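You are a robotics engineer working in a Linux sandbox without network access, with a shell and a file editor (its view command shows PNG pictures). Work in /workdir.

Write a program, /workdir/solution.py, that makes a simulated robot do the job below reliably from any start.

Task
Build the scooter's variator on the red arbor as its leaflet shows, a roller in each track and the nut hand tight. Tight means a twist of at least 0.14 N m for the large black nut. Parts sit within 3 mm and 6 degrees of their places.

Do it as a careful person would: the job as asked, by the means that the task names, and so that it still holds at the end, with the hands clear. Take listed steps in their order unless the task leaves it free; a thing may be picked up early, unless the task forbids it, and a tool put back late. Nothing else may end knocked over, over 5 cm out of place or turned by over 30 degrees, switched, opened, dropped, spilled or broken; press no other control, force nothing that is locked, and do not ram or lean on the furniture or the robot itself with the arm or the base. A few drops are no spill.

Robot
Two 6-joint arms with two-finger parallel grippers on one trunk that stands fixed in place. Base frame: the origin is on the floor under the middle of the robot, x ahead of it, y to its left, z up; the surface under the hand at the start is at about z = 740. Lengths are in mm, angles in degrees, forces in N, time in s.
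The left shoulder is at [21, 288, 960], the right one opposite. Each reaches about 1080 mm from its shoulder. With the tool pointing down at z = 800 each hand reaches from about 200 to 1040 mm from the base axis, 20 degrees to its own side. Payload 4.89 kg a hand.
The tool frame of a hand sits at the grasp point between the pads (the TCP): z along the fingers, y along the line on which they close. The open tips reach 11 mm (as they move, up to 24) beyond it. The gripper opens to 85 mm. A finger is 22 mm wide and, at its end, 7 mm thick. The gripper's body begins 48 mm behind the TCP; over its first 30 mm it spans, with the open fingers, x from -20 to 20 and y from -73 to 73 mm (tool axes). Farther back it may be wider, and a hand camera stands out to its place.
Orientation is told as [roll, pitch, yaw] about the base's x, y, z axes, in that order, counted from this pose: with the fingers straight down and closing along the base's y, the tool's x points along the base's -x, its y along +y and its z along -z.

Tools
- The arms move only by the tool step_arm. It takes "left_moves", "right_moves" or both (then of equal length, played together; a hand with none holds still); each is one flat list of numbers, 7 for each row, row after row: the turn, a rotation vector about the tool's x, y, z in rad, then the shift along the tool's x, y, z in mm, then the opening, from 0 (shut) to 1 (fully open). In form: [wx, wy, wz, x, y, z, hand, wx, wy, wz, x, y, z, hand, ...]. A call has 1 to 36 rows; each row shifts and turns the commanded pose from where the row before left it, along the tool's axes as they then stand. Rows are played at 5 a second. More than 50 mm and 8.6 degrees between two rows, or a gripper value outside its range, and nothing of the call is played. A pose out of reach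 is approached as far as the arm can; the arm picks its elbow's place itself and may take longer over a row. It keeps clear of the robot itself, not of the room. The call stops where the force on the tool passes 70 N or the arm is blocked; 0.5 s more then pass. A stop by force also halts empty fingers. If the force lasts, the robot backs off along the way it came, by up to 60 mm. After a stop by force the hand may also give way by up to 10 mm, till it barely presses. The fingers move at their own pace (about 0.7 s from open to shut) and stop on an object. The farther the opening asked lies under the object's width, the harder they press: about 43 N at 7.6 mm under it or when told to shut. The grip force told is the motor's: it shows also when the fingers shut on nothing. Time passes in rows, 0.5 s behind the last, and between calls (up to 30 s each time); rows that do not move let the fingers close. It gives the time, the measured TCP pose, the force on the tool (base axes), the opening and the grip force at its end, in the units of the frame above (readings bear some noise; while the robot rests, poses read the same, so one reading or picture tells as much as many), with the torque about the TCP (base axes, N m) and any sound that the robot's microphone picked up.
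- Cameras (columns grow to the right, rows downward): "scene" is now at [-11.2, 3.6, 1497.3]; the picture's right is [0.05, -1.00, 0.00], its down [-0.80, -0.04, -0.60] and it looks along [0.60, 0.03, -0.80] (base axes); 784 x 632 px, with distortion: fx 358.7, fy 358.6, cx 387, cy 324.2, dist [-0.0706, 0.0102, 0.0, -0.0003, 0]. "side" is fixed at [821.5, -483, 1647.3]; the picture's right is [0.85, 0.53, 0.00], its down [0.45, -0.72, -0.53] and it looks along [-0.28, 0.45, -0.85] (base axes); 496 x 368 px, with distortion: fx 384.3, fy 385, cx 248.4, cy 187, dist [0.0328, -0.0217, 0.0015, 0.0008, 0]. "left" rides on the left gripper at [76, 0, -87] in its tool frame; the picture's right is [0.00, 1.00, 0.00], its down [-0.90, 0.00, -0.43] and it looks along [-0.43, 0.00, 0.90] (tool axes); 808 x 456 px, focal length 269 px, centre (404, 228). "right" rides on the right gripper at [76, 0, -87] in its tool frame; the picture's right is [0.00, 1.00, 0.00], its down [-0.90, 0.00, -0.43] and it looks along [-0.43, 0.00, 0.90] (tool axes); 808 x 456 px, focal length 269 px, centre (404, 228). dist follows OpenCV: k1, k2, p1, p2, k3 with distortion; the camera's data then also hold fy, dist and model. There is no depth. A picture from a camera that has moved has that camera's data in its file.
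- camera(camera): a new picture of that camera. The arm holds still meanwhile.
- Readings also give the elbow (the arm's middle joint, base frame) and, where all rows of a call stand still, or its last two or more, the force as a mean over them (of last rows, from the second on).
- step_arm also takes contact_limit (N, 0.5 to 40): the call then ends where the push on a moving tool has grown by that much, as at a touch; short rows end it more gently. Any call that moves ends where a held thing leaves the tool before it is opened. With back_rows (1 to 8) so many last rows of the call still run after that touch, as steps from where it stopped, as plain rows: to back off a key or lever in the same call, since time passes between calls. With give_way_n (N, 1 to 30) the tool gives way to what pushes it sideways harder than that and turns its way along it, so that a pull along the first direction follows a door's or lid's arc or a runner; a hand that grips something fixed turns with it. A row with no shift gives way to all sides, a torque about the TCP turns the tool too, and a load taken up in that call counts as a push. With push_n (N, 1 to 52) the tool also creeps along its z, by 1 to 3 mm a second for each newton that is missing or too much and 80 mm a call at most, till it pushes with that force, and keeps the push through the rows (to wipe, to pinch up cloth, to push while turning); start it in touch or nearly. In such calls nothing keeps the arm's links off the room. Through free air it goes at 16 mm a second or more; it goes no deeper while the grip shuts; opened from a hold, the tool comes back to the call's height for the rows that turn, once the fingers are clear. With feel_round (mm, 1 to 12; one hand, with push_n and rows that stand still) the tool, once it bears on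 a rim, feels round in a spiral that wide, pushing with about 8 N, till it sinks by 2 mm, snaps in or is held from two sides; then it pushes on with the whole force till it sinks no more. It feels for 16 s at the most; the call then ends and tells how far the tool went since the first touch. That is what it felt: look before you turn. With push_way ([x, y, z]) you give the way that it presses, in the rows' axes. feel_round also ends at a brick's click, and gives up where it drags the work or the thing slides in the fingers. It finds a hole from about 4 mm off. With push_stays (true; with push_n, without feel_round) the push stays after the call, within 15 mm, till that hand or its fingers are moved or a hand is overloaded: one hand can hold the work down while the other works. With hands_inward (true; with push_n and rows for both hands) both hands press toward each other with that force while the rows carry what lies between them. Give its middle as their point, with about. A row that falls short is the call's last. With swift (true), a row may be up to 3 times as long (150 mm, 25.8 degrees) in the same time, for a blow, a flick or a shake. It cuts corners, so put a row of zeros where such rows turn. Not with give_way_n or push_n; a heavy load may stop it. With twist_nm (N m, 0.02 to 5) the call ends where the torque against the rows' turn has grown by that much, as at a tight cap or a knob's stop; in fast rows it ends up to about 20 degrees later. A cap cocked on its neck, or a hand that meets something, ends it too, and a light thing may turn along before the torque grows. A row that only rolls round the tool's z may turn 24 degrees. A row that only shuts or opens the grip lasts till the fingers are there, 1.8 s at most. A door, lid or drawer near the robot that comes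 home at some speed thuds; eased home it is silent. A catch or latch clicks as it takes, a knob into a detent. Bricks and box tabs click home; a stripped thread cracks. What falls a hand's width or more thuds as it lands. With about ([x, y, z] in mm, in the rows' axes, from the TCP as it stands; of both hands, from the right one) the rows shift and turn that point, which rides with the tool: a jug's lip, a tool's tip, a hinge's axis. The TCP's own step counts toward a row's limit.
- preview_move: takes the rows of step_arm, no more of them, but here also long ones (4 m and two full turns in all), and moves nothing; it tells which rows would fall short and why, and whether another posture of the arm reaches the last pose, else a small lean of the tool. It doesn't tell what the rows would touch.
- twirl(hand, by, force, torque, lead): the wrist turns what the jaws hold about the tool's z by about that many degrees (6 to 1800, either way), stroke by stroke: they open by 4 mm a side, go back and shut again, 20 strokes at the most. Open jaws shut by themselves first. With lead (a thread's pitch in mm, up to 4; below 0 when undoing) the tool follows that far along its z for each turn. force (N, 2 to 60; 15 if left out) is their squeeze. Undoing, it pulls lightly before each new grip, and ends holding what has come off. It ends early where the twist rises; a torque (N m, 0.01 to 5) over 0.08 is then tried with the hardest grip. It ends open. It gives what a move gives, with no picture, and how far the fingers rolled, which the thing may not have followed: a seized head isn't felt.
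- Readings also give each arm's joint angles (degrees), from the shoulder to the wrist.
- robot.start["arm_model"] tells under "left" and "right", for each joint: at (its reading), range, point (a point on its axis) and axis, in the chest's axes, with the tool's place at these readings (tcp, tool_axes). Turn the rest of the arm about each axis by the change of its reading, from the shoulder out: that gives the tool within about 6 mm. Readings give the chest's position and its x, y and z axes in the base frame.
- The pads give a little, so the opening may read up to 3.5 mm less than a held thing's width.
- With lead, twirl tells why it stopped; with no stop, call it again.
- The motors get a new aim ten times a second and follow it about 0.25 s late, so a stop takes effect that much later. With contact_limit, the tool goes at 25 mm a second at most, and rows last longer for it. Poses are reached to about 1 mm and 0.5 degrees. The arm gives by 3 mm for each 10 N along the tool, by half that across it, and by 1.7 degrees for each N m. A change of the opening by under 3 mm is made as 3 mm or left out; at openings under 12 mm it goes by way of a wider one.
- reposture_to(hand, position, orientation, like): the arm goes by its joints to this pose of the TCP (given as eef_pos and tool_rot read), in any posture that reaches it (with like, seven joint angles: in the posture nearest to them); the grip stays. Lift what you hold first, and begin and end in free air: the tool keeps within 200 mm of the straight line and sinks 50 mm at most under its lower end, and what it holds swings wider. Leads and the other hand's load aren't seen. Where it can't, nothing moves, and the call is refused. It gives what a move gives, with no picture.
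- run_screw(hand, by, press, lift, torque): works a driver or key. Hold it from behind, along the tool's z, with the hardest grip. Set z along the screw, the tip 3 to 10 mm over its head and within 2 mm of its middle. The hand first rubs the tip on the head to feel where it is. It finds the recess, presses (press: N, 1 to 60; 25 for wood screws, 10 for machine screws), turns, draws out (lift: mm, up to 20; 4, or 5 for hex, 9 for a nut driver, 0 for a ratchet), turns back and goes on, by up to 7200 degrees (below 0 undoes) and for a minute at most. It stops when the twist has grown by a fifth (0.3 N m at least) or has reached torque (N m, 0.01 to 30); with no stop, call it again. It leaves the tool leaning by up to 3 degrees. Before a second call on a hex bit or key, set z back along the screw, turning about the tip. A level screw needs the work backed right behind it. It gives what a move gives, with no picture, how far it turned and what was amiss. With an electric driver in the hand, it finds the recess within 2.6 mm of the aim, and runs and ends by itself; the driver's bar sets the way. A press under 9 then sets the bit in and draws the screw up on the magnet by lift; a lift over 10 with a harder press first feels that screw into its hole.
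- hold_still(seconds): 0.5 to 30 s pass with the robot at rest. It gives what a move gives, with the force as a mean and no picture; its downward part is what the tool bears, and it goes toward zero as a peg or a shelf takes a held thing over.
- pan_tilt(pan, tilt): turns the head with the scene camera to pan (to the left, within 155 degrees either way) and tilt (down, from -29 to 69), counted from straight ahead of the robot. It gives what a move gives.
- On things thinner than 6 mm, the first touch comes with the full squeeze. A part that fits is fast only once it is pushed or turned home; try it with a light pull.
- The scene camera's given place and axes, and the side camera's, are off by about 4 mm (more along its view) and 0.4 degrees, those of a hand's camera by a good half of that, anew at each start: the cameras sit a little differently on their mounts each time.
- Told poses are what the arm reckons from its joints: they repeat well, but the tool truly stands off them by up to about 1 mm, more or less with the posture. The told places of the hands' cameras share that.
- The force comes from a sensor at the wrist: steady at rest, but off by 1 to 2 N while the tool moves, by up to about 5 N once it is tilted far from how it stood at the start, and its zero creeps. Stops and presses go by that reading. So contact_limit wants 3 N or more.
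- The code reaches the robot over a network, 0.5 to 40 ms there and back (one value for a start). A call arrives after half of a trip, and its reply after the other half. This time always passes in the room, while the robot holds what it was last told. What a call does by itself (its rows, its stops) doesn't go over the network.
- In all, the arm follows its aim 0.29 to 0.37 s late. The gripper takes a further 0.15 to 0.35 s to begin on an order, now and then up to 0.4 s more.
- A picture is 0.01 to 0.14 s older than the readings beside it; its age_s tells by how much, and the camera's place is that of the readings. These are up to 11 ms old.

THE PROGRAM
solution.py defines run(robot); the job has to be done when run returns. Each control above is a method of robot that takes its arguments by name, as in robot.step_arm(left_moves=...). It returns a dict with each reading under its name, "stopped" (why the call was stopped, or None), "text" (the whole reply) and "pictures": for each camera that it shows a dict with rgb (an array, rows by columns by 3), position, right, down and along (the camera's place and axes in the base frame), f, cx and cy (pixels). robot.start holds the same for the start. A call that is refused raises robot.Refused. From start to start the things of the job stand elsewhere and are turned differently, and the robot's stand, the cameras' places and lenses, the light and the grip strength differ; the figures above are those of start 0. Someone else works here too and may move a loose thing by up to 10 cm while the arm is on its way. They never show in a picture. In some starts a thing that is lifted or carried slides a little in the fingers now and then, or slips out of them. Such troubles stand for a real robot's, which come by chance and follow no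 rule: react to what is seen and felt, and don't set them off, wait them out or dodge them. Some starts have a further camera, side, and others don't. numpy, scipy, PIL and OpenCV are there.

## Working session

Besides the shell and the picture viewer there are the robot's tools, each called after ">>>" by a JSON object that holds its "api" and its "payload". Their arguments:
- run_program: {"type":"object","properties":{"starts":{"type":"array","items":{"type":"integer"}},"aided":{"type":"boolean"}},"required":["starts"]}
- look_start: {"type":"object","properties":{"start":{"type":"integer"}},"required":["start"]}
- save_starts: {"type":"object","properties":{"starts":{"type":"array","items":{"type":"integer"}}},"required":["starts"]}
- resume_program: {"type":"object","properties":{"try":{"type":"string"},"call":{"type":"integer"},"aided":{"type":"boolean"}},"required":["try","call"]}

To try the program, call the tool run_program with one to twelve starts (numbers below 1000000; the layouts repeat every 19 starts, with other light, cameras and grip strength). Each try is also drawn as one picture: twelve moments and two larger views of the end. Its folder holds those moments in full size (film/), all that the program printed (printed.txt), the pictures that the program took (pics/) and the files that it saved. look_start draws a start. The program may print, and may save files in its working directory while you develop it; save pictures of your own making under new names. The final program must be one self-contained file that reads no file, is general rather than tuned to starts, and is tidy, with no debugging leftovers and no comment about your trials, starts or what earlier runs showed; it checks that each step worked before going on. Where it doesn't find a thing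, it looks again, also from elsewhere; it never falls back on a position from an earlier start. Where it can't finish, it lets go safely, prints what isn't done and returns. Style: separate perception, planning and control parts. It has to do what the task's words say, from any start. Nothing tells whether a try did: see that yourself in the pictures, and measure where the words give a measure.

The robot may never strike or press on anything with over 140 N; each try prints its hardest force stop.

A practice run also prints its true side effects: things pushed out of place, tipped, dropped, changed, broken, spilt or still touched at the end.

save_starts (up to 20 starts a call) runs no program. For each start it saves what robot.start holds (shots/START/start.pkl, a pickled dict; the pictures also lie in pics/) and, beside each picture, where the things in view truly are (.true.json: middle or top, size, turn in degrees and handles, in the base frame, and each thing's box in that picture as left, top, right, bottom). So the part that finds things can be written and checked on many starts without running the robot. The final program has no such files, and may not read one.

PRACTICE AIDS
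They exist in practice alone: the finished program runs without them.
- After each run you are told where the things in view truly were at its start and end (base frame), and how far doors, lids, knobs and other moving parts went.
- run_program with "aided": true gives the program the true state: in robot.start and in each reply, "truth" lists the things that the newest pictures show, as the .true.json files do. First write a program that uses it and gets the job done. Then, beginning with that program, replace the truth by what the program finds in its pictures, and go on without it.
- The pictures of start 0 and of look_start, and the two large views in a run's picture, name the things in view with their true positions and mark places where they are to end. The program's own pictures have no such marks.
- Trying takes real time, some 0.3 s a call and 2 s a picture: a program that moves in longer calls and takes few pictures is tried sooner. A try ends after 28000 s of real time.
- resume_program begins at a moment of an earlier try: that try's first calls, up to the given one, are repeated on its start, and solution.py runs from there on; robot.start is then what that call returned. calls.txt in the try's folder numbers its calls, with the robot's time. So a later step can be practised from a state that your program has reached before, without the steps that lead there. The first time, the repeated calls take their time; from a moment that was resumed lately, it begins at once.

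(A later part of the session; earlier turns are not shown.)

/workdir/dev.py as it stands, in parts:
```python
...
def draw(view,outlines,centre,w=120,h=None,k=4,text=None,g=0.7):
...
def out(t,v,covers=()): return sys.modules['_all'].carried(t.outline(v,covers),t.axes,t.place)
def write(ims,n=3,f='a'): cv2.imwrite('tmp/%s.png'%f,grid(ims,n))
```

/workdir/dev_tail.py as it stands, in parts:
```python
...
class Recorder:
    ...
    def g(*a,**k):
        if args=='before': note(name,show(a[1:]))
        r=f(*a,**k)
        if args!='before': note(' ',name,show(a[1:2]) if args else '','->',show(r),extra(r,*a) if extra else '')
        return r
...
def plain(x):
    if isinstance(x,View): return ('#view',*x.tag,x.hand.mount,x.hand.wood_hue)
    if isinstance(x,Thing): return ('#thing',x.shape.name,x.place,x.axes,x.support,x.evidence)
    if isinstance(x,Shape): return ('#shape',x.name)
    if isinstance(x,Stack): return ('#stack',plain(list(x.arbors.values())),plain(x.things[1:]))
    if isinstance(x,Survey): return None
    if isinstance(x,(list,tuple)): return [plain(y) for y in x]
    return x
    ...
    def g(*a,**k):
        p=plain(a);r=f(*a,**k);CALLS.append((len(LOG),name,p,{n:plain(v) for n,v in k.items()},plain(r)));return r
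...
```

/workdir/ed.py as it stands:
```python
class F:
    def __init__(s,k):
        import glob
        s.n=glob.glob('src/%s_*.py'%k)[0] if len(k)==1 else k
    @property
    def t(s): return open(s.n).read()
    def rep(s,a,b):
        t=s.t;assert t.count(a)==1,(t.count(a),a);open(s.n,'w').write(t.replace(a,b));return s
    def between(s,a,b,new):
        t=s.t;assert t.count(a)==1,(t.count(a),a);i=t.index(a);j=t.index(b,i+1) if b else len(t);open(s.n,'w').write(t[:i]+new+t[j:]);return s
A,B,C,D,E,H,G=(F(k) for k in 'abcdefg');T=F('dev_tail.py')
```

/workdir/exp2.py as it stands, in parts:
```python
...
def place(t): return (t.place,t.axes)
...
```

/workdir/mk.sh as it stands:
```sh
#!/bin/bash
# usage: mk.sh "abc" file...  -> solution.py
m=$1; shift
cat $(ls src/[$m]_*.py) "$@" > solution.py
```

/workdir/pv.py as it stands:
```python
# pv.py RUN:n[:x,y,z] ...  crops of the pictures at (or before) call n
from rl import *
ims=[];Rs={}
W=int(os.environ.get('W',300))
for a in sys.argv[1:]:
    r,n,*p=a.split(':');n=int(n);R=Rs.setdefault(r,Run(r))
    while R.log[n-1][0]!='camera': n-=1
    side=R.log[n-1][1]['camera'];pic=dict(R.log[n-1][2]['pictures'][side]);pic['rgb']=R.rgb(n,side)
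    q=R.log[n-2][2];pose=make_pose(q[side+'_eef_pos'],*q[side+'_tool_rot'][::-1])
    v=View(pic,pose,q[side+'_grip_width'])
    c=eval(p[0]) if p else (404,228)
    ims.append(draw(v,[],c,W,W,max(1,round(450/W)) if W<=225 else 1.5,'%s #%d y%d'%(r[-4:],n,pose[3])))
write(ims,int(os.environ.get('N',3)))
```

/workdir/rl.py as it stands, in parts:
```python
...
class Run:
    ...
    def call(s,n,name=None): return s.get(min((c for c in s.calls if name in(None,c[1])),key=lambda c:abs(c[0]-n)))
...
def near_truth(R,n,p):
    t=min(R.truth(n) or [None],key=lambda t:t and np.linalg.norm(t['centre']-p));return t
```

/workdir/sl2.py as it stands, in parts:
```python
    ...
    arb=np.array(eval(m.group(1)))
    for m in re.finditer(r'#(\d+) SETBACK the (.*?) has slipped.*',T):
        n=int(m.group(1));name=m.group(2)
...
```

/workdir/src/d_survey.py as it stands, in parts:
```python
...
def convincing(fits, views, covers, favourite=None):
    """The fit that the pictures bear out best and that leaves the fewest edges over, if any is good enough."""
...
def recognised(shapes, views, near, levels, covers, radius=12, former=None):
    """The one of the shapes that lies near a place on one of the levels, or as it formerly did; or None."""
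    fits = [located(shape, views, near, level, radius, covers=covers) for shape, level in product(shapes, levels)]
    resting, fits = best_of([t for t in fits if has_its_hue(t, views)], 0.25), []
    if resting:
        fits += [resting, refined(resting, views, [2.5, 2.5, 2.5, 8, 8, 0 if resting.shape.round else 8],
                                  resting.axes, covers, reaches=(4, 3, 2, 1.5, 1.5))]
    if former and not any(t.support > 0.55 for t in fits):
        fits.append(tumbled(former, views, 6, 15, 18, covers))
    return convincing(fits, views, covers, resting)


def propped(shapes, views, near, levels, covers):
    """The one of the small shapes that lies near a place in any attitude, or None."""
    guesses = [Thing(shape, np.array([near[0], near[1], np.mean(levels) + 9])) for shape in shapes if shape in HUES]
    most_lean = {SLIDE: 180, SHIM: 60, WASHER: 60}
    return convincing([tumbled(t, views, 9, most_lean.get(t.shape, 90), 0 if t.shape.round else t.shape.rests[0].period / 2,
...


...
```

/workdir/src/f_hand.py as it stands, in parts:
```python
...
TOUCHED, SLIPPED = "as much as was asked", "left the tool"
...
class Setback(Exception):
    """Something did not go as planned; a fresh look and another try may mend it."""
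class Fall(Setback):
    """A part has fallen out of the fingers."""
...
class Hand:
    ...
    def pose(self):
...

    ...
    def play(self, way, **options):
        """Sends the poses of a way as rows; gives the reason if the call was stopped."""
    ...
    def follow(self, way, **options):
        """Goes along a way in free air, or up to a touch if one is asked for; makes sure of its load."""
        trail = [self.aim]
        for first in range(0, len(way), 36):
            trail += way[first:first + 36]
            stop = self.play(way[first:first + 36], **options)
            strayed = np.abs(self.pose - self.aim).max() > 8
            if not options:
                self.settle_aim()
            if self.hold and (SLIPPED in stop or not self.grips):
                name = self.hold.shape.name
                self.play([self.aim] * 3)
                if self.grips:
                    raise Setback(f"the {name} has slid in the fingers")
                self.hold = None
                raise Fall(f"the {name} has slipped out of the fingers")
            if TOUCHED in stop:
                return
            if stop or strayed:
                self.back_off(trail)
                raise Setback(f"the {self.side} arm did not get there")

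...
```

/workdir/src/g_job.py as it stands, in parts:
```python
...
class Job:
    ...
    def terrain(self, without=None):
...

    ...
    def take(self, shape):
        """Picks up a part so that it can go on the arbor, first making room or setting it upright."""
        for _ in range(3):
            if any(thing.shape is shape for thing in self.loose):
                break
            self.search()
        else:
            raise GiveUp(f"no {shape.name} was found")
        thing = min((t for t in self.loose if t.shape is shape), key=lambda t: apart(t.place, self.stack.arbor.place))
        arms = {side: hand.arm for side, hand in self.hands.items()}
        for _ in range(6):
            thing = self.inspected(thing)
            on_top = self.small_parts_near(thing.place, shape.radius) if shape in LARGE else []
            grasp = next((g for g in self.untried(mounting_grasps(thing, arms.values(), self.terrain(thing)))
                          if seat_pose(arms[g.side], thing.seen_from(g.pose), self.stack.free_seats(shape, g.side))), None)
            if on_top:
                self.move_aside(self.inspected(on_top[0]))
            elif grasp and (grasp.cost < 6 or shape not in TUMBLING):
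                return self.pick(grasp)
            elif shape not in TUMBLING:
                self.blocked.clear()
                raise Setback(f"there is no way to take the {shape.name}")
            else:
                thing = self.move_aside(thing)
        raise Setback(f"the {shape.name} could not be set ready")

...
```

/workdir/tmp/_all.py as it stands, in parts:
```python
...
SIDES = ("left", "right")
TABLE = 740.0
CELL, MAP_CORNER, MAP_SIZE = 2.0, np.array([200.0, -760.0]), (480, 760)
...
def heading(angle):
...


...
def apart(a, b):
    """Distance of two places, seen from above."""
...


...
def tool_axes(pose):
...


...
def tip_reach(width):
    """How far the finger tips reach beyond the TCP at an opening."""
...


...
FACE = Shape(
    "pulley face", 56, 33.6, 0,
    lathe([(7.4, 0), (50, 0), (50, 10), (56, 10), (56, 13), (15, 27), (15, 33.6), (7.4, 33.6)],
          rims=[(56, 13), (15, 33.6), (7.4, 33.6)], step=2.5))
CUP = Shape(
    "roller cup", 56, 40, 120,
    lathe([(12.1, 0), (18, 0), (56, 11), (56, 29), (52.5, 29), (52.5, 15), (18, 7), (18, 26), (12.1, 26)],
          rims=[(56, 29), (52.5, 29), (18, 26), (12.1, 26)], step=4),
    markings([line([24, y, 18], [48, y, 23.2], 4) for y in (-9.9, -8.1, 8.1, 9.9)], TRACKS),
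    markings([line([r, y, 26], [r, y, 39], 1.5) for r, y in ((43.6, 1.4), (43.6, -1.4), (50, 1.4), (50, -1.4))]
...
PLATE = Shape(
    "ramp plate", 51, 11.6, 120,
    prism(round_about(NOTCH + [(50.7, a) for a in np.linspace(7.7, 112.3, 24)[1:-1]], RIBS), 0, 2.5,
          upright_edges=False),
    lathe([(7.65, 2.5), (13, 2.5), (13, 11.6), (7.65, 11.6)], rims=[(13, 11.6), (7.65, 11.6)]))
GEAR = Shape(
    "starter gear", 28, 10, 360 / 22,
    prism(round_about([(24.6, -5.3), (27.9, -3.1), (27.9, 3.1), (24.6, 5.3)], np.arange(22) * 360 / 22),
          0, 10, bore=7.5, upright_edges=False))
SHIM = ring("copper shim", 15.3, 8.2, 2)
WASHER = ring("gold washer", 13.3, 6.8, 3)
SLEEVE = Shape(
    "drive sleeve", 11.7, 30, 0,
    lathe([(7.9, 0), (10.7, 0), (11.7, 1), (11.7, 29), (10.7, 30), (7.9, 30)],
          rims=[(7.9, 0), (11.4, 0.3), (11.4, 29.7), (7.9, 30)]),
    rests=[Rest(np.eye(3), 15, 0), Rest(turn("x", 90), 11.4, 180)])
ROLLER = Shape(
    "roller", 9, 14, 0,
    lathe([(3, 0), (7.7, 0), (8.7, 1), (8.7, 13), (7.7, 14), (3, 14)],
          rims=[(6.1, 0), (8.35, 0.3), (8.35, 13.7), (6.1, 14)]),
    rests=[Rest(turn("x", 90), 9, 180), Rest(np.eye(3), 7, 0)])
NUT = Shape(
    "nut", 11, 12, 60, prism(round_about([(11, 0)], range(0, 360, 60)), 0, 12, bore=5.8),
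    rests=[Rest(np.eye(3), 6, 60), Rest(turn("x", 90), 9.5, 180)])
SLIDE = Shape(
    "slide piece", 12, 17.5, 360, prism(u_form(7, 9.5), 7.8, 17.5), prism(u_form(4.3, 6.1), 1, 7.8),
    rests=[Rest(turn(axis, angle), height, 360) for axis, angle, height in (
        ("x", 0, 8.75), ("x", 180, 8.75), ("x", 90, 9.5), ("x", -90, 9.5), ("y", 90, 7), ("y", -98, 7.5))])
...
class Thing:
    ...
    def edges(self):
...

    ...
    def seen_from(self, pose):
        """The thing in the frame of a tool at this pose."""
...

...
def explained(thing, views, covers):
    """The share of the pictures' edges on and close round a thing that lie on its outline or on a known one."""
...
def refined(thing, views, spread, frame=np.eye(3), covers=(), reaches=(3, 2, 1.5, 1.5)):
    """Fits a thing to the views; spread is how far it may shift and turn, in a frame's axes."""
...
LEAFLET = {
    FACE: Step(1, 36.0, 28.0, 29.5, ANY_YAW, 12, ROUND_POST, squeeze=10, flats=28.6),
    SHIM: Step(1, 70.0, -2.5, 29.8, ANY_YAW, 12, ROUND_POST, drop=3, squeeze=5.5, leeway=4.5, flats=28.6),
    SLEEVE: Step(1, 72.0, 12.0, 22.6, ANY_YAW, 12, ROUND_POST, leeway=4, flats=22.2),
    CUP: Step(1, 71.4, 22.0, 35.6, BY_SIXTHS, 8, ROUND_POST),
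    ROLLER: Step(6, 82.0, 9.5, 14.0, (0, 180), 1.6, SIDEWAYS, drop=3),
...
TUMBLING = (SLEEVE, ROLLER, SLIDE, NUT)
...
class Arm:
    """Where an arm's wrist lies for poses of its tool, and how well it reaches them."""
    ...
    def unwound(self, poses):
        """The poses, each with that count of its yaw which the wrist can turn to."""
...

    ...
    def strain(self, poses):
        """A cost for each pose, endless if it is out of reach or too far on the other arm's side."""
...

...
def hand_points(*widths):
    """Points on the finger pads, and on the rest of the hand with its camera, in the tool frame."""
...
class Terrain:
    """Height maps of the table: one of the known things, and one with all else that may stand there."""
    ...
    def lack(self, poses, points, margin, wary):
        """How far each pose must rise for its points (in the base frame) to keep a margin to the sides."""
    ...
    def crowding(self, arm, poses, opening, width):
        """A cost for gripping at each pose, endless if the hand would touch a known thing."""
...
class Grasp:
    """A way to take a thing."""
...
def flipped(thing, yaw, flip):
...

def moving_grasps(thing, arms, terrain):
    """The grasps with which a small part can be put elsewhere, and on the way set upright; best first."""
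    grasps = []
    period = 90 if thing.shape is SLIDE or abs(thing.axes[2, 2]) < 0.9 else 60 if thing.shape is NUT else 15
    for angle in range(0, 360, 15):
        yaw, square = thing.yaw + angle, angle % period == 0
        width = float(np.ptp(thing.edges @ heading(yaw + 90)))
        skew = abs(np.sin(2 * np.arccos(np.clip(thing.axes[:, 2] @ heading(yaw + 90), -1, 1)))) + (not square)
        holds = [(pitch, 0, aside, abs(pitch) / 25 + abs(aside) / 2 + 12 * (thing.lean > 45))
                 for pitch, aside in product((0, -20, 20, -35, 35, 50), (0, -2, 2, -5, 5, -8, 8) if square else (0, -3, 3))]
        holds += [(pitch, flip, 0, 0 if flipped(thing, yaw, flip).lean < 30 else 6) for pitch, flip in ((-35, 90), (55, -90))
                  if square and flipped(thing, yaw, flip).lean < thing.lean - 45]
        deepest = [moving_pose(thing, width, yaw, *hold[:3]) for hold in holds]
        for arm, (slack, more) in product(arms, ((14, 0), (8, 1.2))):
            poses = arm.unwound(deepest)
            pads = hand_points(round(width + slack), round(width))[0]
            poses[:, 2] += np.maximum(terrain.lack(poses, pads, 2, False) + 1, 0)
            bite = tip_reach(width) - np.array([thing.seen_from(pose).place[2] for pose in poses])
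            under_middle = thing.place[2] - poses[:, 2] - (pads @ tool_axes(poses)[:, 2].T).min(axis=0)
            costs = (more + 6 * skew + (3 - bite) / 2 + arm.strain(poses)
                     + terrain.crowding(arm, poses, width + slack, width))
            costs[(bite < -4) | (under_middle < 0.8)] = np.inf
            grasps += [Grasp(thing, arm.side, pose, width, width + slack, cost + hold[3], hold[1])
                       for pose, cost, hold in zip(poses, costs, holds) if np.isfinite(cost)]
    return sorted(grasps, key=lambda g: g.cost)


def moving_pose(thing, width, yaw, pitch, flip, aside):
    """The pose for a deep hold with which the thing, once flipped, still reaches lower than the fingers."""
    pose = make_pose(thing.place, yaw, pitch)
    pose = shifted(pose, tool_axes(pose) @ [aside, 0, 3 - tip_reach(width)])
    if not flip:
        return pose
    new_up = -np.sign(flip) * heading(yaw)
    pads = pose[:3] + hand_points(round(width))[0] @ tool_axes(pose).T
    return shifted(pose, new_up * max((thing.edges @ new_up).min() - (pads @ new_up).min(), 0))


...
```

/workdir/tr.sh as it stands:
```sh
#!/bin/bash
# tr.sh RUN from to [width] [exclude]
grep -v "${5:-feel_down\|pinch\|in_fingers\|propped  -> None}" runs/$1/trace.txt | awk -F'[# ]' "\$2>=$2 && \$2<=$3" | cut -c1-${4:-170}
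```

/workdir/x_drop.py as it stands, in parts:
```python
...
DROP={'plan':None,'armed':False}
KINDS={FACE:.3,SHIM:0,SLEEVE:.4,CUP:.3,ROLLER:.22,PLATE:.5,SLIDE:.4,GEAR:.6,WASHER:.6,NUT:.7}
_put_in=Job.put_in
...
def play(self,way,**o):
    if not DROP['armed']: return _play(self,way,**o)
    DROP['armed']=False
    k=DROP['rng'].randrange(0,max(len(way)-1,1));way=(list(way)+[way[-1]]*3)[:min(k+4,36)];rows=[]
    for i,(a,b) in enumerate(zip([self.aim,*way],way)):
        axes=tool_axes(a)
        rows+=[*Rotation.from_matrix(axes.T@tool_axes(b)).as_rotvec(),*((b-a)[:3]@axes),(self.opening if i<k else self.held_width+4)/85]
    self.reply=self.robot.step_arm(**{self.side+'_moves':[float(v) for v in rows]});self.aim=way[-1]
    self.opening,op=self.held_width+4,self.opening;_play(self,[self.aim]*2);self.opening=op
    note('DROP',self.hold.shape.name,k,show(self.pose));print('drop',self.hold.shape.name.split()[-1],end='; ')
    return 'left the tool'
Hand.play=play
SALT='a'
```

```bash
cd /workdir; cat t20.py; ./tr.sh 025_start13 0 9999 190 "feel_down\|pinch\|in_fingers\|propped  -> None" | grep -B6 -m1 "no way"; ./tr.sh 025_start5 0 9999 190 "feel_down\|pinch\|in_fingers\|propped  -> None" | grep -B3 -m1 "no way"
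```

```text
from rl import *
R=Run('022_start2')
arms=[Arm(R.start,s) for s in SIDES]
ter=Terrain([],np.zeros(MAP_SIZE,np.float32))
places=[np.array([460.,58])]
for sh in TUMBLING:
  for i,rest in enumerate(sh.rests):
    o=[]
    for yaw in (0,50,100,150,200,250,300):
        t=Thing(sh,np.array([460,58,TABLE+rest.height-0.5]),turn('z',yaw)@turn('xy',2,-3)@rest.axes).plain()
        g=moving_grasps(t,arms,ter)[0]
        hold=t.seen_from(g.pose);arm=arms[SIDES.index(g.side)]
        att=flipped(t,g.pose[3],g.flip).settled()
        p=table_pose(arm,ter,places,hold,att,g.width)
        o.append('c%.1f p%d f%d>l%.0f%s'%(g.cost,g.pose[4],g.flip,att.lean,'' if p is not None else ' NOPLACE'))
    print(sh.name[-6:],i,'|'.join(o),hold.place.round(1))
#380 DROP roller 5 [650.2, -39.6, 927.6, 35.2, 0.6, 0.0]
#381 SETBACK the roller has slipped
#387   read_stack  -> [] [<cup [627.7, -38.3, 831.4] y-170.1 l0.1 s0.62 ~oller cup[0.7, -0.3, 0.4] y160 t0>]
#399   read_stack  -> [] [<cup [627.8, -38.3, 831.4] y-170.0 l0.2 s0.61 ~oller cup[0.8, -0.3, 0.4] y160 t0>]
#399   stray_on_stack  -> <roller [614.2, -75.7, 832.0] y13.4 l12.2 s0.58 ~er weight[1.2, -0.7, 0.0] y179 t79> 
#406   examine [[614.2, -75.7, 832.0]] -> <roller [613.4, -74.4, 833.1] y24.3 l0.0 s0.50 ~er weight[0.4, 0.6, 1.1] y179 t79> 
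#406 SETBACK there is no way to take the roller
#1146   examine [[726.5, -269.6]] -> None 
#1153   examine [[664.0, -92.0]] -> <washer [668.7, -87.8, 744.1] y-0.0 l17.8 s0.72 ~ld washer[-0.3, 1.2, -2.9] y-163 t30> 
#1161   examine [[668.7, -87.8, 744.1]] -> <washer [668.7, -88.2, 744.5] y0.1 l19.9 s0.71 ~ld washer[-0.3, 0.8, -2.5] y-163 t30> 
#1161 SETBACK there is no way to take the gold washer
```

```bash
cd /workdir; cat > t31.py <<'E'
from rl import *
R=Run('025_start5');_,a,kw,res=R.call(1161,'recognised')
shapes,views,near,levels,covers=a
print([v.pose.round() for v in views],levels)
sh=lambda t:print(t.place.round(1),'l%.1f s%.2f e%.1f x%.2f'%(t.lean,t.support,t.evidence,explained(t,views,covers)))
t=res;sh(t)
for k in range(3): t=refined(t,views,[2.5,2.5,2.5,8,8,0],t.axes,covers,reaches=(4,3,2,1.5,1.5));sh(t)
p=propped(shapes,views,near,levels,covers);sh(p)
write([draw(v,[out(x,v,covers)],x.place,110) for x in(res,p) for v in views],2)
E
python3 t31.py
```

```text
[array([668., -89., 820., 105.,   0.,   0.]), array([668., -88., 868., -30.,   0.,  -0.])] [740.0]
[668.7 -88.2 744.5] l19.9 s0.71 e76.2 x0.75
[668.7 -88.6 745.5] l28.6 s0.74 e91.9 x0.78
[668.8 -88.7 745.7] l29.9 s0.76 e95.4 x0.78
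[668.8 -88.7 745.8] l30.2 s0.76 e95.3 x0.79
[668.8 -88.8 745.9] l30.9 s0.76 e98.5 x0.78
```

```bash
cd /workdir; cat > tmp/e.py <<'E'
from ed import *
D.rep("reaches=(4, 3, 2, 1.5, 1.5))]","reaches=(4, 3, 2, 4, 3, 2, 3, 2, 1.5, 1.5))]")
D.rep("    return convincing(fits, views, covers, resting)","    return convincing(fits, views, covers, resting if max(levels) < TABLE + 30 else None)")
H.rep('''            if self.hold and (SLIPPED in stop or not self.grips):
                name = self.hold.shape.name
                self.play([self.aim] * 3)
                if self.grips:
                    raise Setback(f"the {name} has slid in the fingers")
                self.hold = None
                raise Fall(f"the {name} has slipped out of the fingers")''','''            if SLIPPED in stop or (self.hold and not self.grips):
                self.play([self.aim] * 3)
                if self.hold and self.grips:
                    raise Setback("a part has slid in the fingers")
                self.hold = None
                raise Fall("a part has slipped out of the fingers")''')
E.between('''def moving_grasps(''','''def moving_pose(''','''def moving_grasps(thing, arms, terrain):
    """The grasps with which a small part can be put elsewhere, and on the way set upright; best first."""
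    grasps, thin = [], LEAFLET[thing.shape].tips < 0
    period = 90 if thing.shape is SLIDE or abs(thing.axes[2, 2]) < 0.9 else 60 if thing.shape is NUT else 15
    for angle in range(0, 360, 15):
        yaw, square = thing.yaw + angle, angle % period == 0
        across = thing.edges @ heading(yaw + 90)
        width = float(np.ptp(across))
        shoulder = min(thing.edges[side * across > (side * across).max() - 0.3, 2].max() for side in (-1, 1))
        highest_tips = max(thing.place[2] - 0.8, min(thing.place[2] + 3, shoulder - 4))
        skew = abs(np.sin(2 * np.arccos(np.clip(thing.axes[:, 2] @ heading(yaw + 90), -1, 1)))) + (not square)
        holds = [(pitch, 0, aside, abs(pitch) / 25 + abs(aside) / 2 + 12 * (thing.lean > 45))
                 for pitch, aside in product((0, -20, 20, -35, 35, 50), (0, -2, 2, -5, 5, -8, 8) if square else (0, -3, 3))]
        holds += [(pitch, flip, 0, 0 if flipped(thing, yaw, flip).lean < 30 else 6) for pitch, flip in ((-35, 90), (55, -90))
                  if square and flipped(thing, yaw, flip).lean < thing.lean - 45]
        deepest = [moving_pose(thing, width, yaw, *hold[:3]) for hold in holds]
        for arm, (slack, more) in product(arms, ((14, 0), (8, 1.2))):
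            poses = arm.unwound(deepest)
            pads = hand_points(round(width + slack), round(width))[0]
            poses[:, 2] += np.maximum(terrain.lack(poses, pads, 2, False) + (0.3 if thin else 1), 0)
            bite = tip_reach(width) - np.array([thing.seen_from(pose).place[2] for pose in poses])
            tips = poses[:, 2] + (pads @ tool_axes(poses)[:, 2].T).min(axis=0)
            costs = (more + 6 * skew + (3 - bite) / 2 + 3 * (tips > thing.place[2] - 0.8) + arm.strain(poses)
                     + terrain.crowding(arm, poses, width + slack, width))
            costs[(bite < -4) | (tips > highest_tips)] = np.inf
            grasps += [Grasp(thing, arm.side, pose, width, width + slack, cost + hold[3], hold[1], 2.5 * thin)
                       for pose, cost, hold in zip(poses, costs, holds) if np.isfinite(cost)]
    return sorted(grasps, key=lambda g: g.cost)


''')
G.rep('''            elif shape not in TUMBLING:
                self.blocked.clear()''','''            elif shape in (FACE, CUP, PLATE):
                self.blocked.clear()''')
E
PYTHONPATH=. python3 tmp/e.py
cat > t31.py <<'E'
from rl import *
for a in sys.argv[1:]:
    r,n=a.split(':');R=Run(r);_,a,kw,res=R.call(int(n),'recognised')
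    t=(recognised(*a,**kw) or propped(*a)).plain();tr=near_truth(R,int(n),t.place)
    print(t.place.round(1),'y%.0f l%.1f s%.2f'%(t.yaw,t.lean,t.support),tr['centre'],tr['tilt'])
    st=R.call(int(n),'read_stack')[1][0]
    ter=Terrain([u for u in a[4]],np.zeros(MAP_SIZE,np.float32));arms=[Arm(R.start,s) for s in SIDES]
    for f in(mounting_grasps,moving_grasps):
        print([(g.side,g.pose.round().tolist(),round(g.width),round(g.opening),round(float(g.cost),1)) for g in f(t,arms,ter)[:3]])
E
python3 t31.py 025_start5:1161 025_start13:406; python3 pv.py 025_start13:406:614,-75,832 025_start13:403:614,-75,832 025_start13:399:614,-75,832
```

```text
[668.7 -88.3 744.8] y-1 l22.4 s0.72 [669.0, -89.0, 747.0] 30
[]
[('right', [668.0, -104.0, 766.0, -91.0, 50.0, 0.0], 27, 41, 5.8), ('right', [668.0, -104.0, 766.0, -91.0, 50.0, 0.0], 27, 35, 7.0), ('right', [668.0, -103.0, 766.0, -91.0, 50.0, 0.0], 27, 41, 8.1)]
[613.8 -75.2 833. ] y21 l7.8 s0.57 [613.0, -75.0, 832.0] 79
[]
[]
```

View /workdir/tmp/a.png

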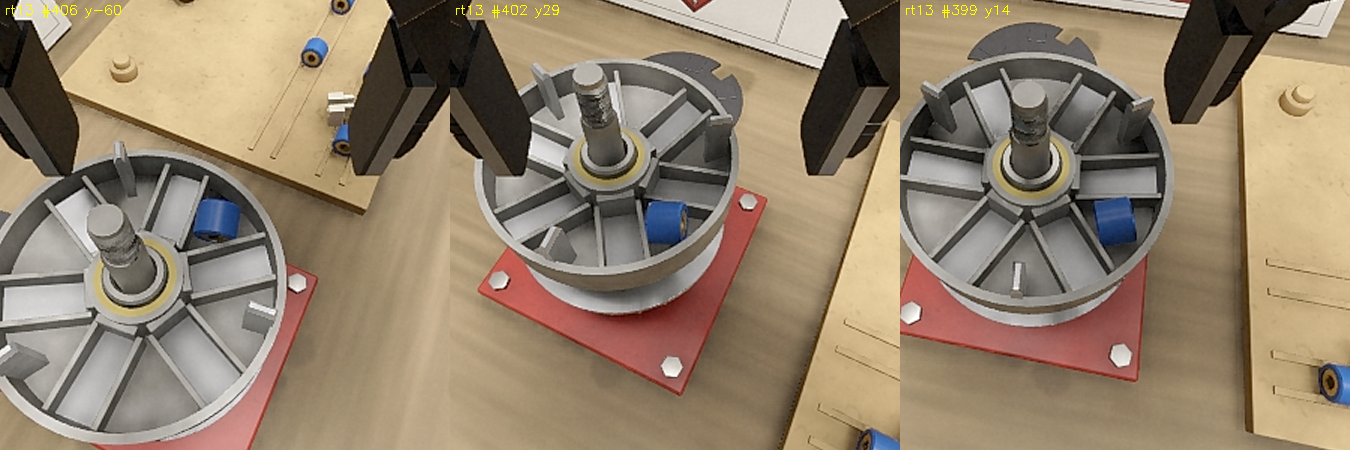

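```bash
cd /workdir; cat > tmp/e.py <<'E'
from ed import *
E.rep('''        across = thing.edges @ heading(yaw + 90)
        width = float(np.ptp(across))
        shoulder = min(thing.edges[side * across > (side * across).max() - 0.3, 2].max() for side in (-1, 1))
        highest_tips = max(thing.place[2] - 0.8, min(thing.place[2] + 3, shoulder - 4))
''','''        width = float(np.ptp(thing.edges @ heading(yaw + 90)))
''')
E.between('''            tips = poses[:, 2] + (pads''','''    return sorted(grasps, key=lambda g: g.cost)


def moving_pose''','''            under_middle = thing.place[2] - poses[:, 2] - (pads @ tool_axes(poses)[:, 2].T).min(axis=0)
            shallow = np.maximum(0.8 - under_middle, 0)
            costs = (more + 6 * skew + (3 - bite) / 2 + 4 * (shallow > 0) + 2 * shallow + arm.strain(poses)
                     + terrain.crowding(arm, poses, width + slack, width))
            costs[(bite < -4) | (shallow > 4)] = np.inf
            grasps += [Grasp(thing, arm.side, pose, width, width + slack, cost + hold[3], hold[1], 2.5 * (thin or short > 0))
                       for pose, cost, hold, short in zip(poses, costs, holds, shallow) if np.isfinite(cost)]
''')
D.between('''    if resting:
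        fits += [''','''    if former and not''','''    if resting:
        tilted = resting
        for _ in range(3):
            tilted = refined(tilted, views, [2.5, 2.5, 2.5, 8, 8, 0 if tilted.shape.round else 8],
                             tilted.axes, covers, reaches=(4, 3, 2, 1.5, 1.5))
        fits += [resting, tilted]
''')
E
PYTHONPATH=. python3 tmp/e.py; python3 t31.py 025_start5:1161 025_start13:406; python3 t20.py | cut -c1-170
cat > tmp/e.py <<'E'
from ed import *
X=F('x_drop.py')
X.rep("k=DROP['rng'].randrange(0,max(len(way)-1,1));","k=DROP['rng'].randrange(0,max(sum(apart(p,way[-1])>35 for p in way),1));")
X.rep("KINDS={FACE:.3,SHIM:0,SLEEVE:.4,CUP:.3,ROLLER:.22,PLATE:.5,SLIDE:.4,GEAR:.6,WASHER:.6,NUT:.7}","KINDS={FACE:.5,SHIM:0,SLEEVE:.4,CUP:.5,ROLLER:.22,PLATE:.5,SLIDE:.3,GEAR:.5,WASHER:.5,NUT:.6}")
X.rep("SALT='a'","SALT='b'")
E
PYTHONPATH=. python3 tmp/e.py; sed -i "s/SETBACK the (.\*?) has slipped.\*/SETBACK (?:the|a) (.*?) has slipped.*/" sl2.py; ./mk.sh a-g dev_tail.py x_drop.py; python3 -c "import solution"
```

```text
[668.8 -88.7 745.7] y-4 l29.9 s0.76 [669.0, -89.0, 747.0] 30
[]
[('right', [668.0, -103.0, 766.0, -94.0, 50.0, 0.0], 27, 41, 6.1), ('right', [667.0, -106.0, 764.0, -94.0, 50.0, 0.0], 27, 41, 6.3), ('right', [668.0, -101.0, 768.0, 86.0, -35.0, 0.0], 27, 41, 6.4)]
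[613.8 -75.2 832.9] y21 l7.9 s0.57 [613.0, -75.0, 832.0] 79
[]
[]
sleeve 0 c0.2 p0 f0>l0|c0.3 p0 f0>l0|c0.0 p0 f0>l0|c0.1 p0 f0>l0|c0.4 p0 f0>l0|c0.1 p0 f0>l0|c0.0 p0 f0>l0 [ 0.  0. 21.]
sleeve 1 c0.4 p-35 f90>l0|c0.0 p-35 f90>l0|c0.1 p-35 f90>l0|c0.4 p-35 f90>l0|c0.2 p-35 f90>l0|c0.0 p-35 f90>l0|c0.3 p55 f-90>l0 [-0.7 -0.  21.5]
roller 0 c0.2 p0 f0>l0|c0.0 p0 f0>l0|c0.1 p0 f0>l0|c0.4 p0 f0>l0|c0.1 p0 f0>l0|c0.0 p0 f0>l0|c0.2 p0 f0>l0 [ 0.   0.  21.1]
roller 1 c1.6 p55 f-90>l0|c1.9 p55 f-90>l0|c1.9 p55 f-90>l0|c1.5 p55 f-90>l0|c1.6 p55 f-90>l0|c2.1 p-35 f90>l0|c1.7 p55 f-90>l0 [-4.3  0.  24.1]
 piece 0 c0.5 p0 f0>l0|c0.6 p0 f0>l0|c0.6 p0 f0>l0|c0.4 p0 f0>l0|c0.6 p0 f0>l0|c0.6 p0 f0>l0|c0.5 p0 f0>l0 [ 0.   0.  21.1]
 piece 1 c7.9 p-35 f90>l90|c7.6 p-35 f90>l90|c7.6 p55 f-90>l90|c7.8 p55 f-90>l90|c7.7 p-35 f90>l90|c7.5 p-35 f90>l90|c7.7 p55 f-90>l90 [-2.9 -0.  23.1]
 piece 2 c1.6 p-35 f90>l0|c1.6 p55 f-90>l0|c1.2 p55 f-90>l0|c1.3 p55 f-90>l0|c1.3 p-35 f90>l0|c1.1 p-35 f90>l0|c1.5 p-35 f90>l0 [-1.8  0.  23.3]
 piece 3 c1.5 p-35 f90>l0|c1.1 p-35 f90>l0|c1.3 p-35 f90>l0|c1.5 p-35 f90>l0|c1.8 p55 f-90>l0|c1.2 p55 f-90>l0|c1.2 p55 f-90>l0 [-1.8 -0.  23.3]
 piece 4 c1.9 p55 f-90>l0|c2.0 p55 f-90>l0|c2.4 p-35 f90>l0|c2.2 p-35 f90>l0|c2.3 p-35 f90>l0|c2.5 p-35 f90>l0|c2.4 p55 f-90>l0 [-3.8 -0.  24.8]
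 piece 5 c1.9 p-35 f90>l0|c2.2 p-35 f90>l0|c2.4 p55 f-90>l0|c1.9 p55 f-90>l0|c1.6 p55 f-90>l0|c1.8 p55 f-90>l0|c2.0 p-35 f90>l0 [-0.3  0.  24.7]
nut 0 c0.5 p0 f0>l0|c0.4 p0 f0>l0|c0.3 p0 f0>l0|c0.4 p0 f0>l0|c0.6 p0 f0>l0|c0.4 p0 f0>l0|c0.4 p0 f0>l0 [ 0.   0.  21.1]
nut 1 c2.0 p-35 f90>l0|c1.6 p-35 f90>l0|c1.7 p-35 f90>l0|c1.9 p-35 f90>l0|c1.8 p-35 f90>l0|c1.6 p-35 f90>l0|c1.8 p55 f-90>l0 [-0.8  0.  24.6]
```

```bash
cd /workdir; cat >> t31.py <<'E'
    if os.environ.get('D'):
      for ang in(0,180):
       for pitch in (0,-20,20):
        o=[]
        for aside in(-8,-5,-2,0,2,5,8):
            yaw=t.yaw+ang;w=float(np.ptp(t.edges@heading(yaw+90)))
            p=arms[0].unwound([moving_pose(t,w,yaw,pitch,0,aside)]);pads,rest=hand_points(round(w+8),round(w))
            p[:,2]+=np.maximum(ter.lack(p,pads,2,False)+1,0)
            o.append('%.1f/%.0f/%.0f'%(t.place[2]-p[0,2]-(pads@tool_axes(p)[:,2].T).min(),tip_reach(w)-t.seen_from(p[0]).place[2],ter.lack(p,rest,4,False)[0]))
        print(ang,pitch,round(w),o)
E
D=1 python3 t31.py 025_start13:406
```

```text
[613.8 -75.2 832.9] y21 l7.9 s0.57 [613.0, -75.0, 832.0] 79
[]
[]
0 0 16 ['-9.6/-10/10', '-8.9/-9/11', '-8.9/-9/11', '-8.9/-9/-9', '-8.9/-9/-9', '-8.9/-9/-21', '-8.9/-9/-21']
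0 -20 16 ['-8.9/-9/-19', '-8.9/-10/-18', '-8.9/-11/-18', '-8.9/-12/-18', '-8.9/-12/-18', '-8.9/-13/-20', '-8.9/-14/-23']
0 20 16 ['-10.1/-15/12', '-8.5/-13/14', '-8.7/-12/14', '-8.7/-11/14', '-8.7/-11/14', '-8.7/-10/14', '-8.9/-9/4']
180 0 16 ['-8.9/-9/-21', '-8.9/-9/-21', '-8.9/-9/-9', '-8.9/-9/-9', '-8.9/-9/11', '-8.9/-9/11', '-9.6/-10/10']
180 -20 16 ['-8.9/-9/4', '-8.7/-10/14', '-8.7/-11/14', '-8.7/-11/14', '-8.7/-12/14', '-8.5/-13/14', '-10.1/-15/12']
180 20 16 ['-8.9/-14/-23', '-8.9/-13/-20', '-8.9/-12/-18', '-8.9/-12/-18', '-8.9/-11/-18', '-8.9/-10/-18', '-8.9/-9/-19']
```

```bash
cd /workdir; sed -i 's/for ang in(0,180)/for ang in(90,)/' t31.py; D=1 python3 t31.py 025_start13:406
```

```text
[613.8 -75.2 832.9] y21 l7.9 s0.57 [613.0, -75.0, 832.0] 79
[]
[]
90 0 17 ['-9.5/-10/10', '-8.9/-9/10', '-8.9/-9/-9', '-8.9/-9/-9', '-8.9/-9/-21', '-8.9/-9/-31', '-8.9/-9/-22']
90 -20 17 ['-8.9/-9/-18', '-8.9/-10/-18', '-8.9/-11/-19', '-8.9/-12/-24', '-8.9/-12/-24', '-8.9/-13/-24', '-7.0/-12/-21']
90 20 17 ['-26.6/-31/-4', '-20.6/-24/2', '-6.5/-10/16', '-6.5/-9/16', '-8.4/-10/14', '-8.4/-9/4', '-8.9/-9/3']
```

```bash
cd /workdir; sed -i 's/for ang in(90,)/for ang in(75,60,45)/; s/for pitch in (0,-20,20)/for pitch in (0,-20,-35,-50)/' t31.py; time D=1 python3 t31.py 025_start13:406
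```

```text
[613.8 -75.2 832.9] y21 l7.9 s0.57 [613.0, -75.0, 832.0] 79
[]
[]
75 0 20 ['-8.9/-9/-9', '-8.9/-9/-10', '-8.9/-9/-23', '-8.9/-9/-23', '-8.9/-9/-21', '-8.9/-9/-23', '-8.9/-9/-31']
75 -20 20 ['-8.6/-9/-23', '-8.9/-10/-24', '-8.9/-11/-28', '-8.9/-12/-28', '-8.9/-12/-28', '-8.9/-13/-29', '-8.9/-14/-29']
75 -35 20 ['-8.6/-7/-24', '-8.9/-9/-24', '-8.9/-11/-24', '-8.9/-11/-31', '-8.9/-12/-32', '-8.9/-14/-32', '-8.9/-15/-32']
75 -50 20 ['-8.3/-5/-17', '-8.6/-7/-28', '-8.9/-8/-29', '-8.9/-9/-29', '-8.9/-10/-29', '-8.9/-12/-29', '-8.9/-13/-29']
60 0 21 ['-5.6/-6/-18', '-8.6/-9/-21', '-8.9/-9/-23', '-8.9/-9/-23', '-8.9/-9/-21', '-8.9/-9/-21', '-8.9/-9/-23']
60 -20 21 ['-2.4/-3/-21', '-8.1/-9/-27', '-8.9/-11/-28', '-8.9/-12/-33', '-8.9/-12/-33', '-8.9/-13/-33', '-8.9/-14/-33']
60 -35 21 ['-3.0/-3/-18', '-8.2/-9/-31', '-8.6/-10/-32', '-8.9/-11/-32', '-8.9/-12/-32', '-8.9/-14/-32', '-8.9/-15/-32']
60 -50 21 ['-4.2/-2/-24', '-4.8/-4/-25', '-8.3/-8/-28', '-8.6/-9/-29', '-8.6/-10/-29', '-8.9/-12/-39', '-8.9/-13/-39']
45 0 21 ['-2.4/-2/-14', '-8.4/-8/-20', '-8.9/-9/-21', '-8.9/-9/-21', '-8.9/-9/-21', '-8.9/-9/-21', '-8.9/-9/-31']
45 -20 21 ['-1.6/-2/-21', '-2.5/-4/-22', '-8.9/-11/-28', '-8.9/-12/-33', '-8.9/-12/-33', '-8.9/-13/-33', '-8.9/-14/-33']
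45 -35 21 ['-1.6/-2/-17', '-3.3/-5/-26', '-8.5/-10/-31', '-8.9/-12/-32', '-8.9/-12/-32', '-8.9/-14/-32', '-8.9/-15/-40']
45 -50 21 ['-1.6/-1/-21', '-4.5/-4/-24', '-4.8/-6/-25', '-4.8/-7/-25', '-8.6/-10/-39', '-8.9/-12/-39', '-8.9/-13/-39']
real	0m1.980s
user	0m2.089s
sys	0m0.096s
```

```bash
cd /workdir; cat > tmp/e.py <<'E'
from ed import *
E.rep("(0, -2, 2, -5, 5, -8, 8) if square else (0, -3, 3))]","(0, -2, 2, -5, 5, -8, 8))]")
E
PYTHONPATH=. python3 tmp/e.py; python3 t31.py 025_start13:406; ./mk.sh a-g dev_tail.py x_drop.py; python3 -c "import solution"; df -h . | tail -1
```

```text
[613.8 -75.2 832.9] y21 l7.9 s0.57 [613.0, -75.0, 832.0] 79
[]
[('right', [614.0, -75.0, 861.0, 66.0, -20.0, 0.0], 21, 35, 31.5), ('right', [614.0, -75.0, 861.0, 66.0, -20.0, 0.0], 21, 29, 32.1), ('right', [614.0, -75.0, 861.0, -114.0, 20.0, 0.0], 21, 35, 32.4)]
/dev/vda        252G  5.3G   76G   7% /
```

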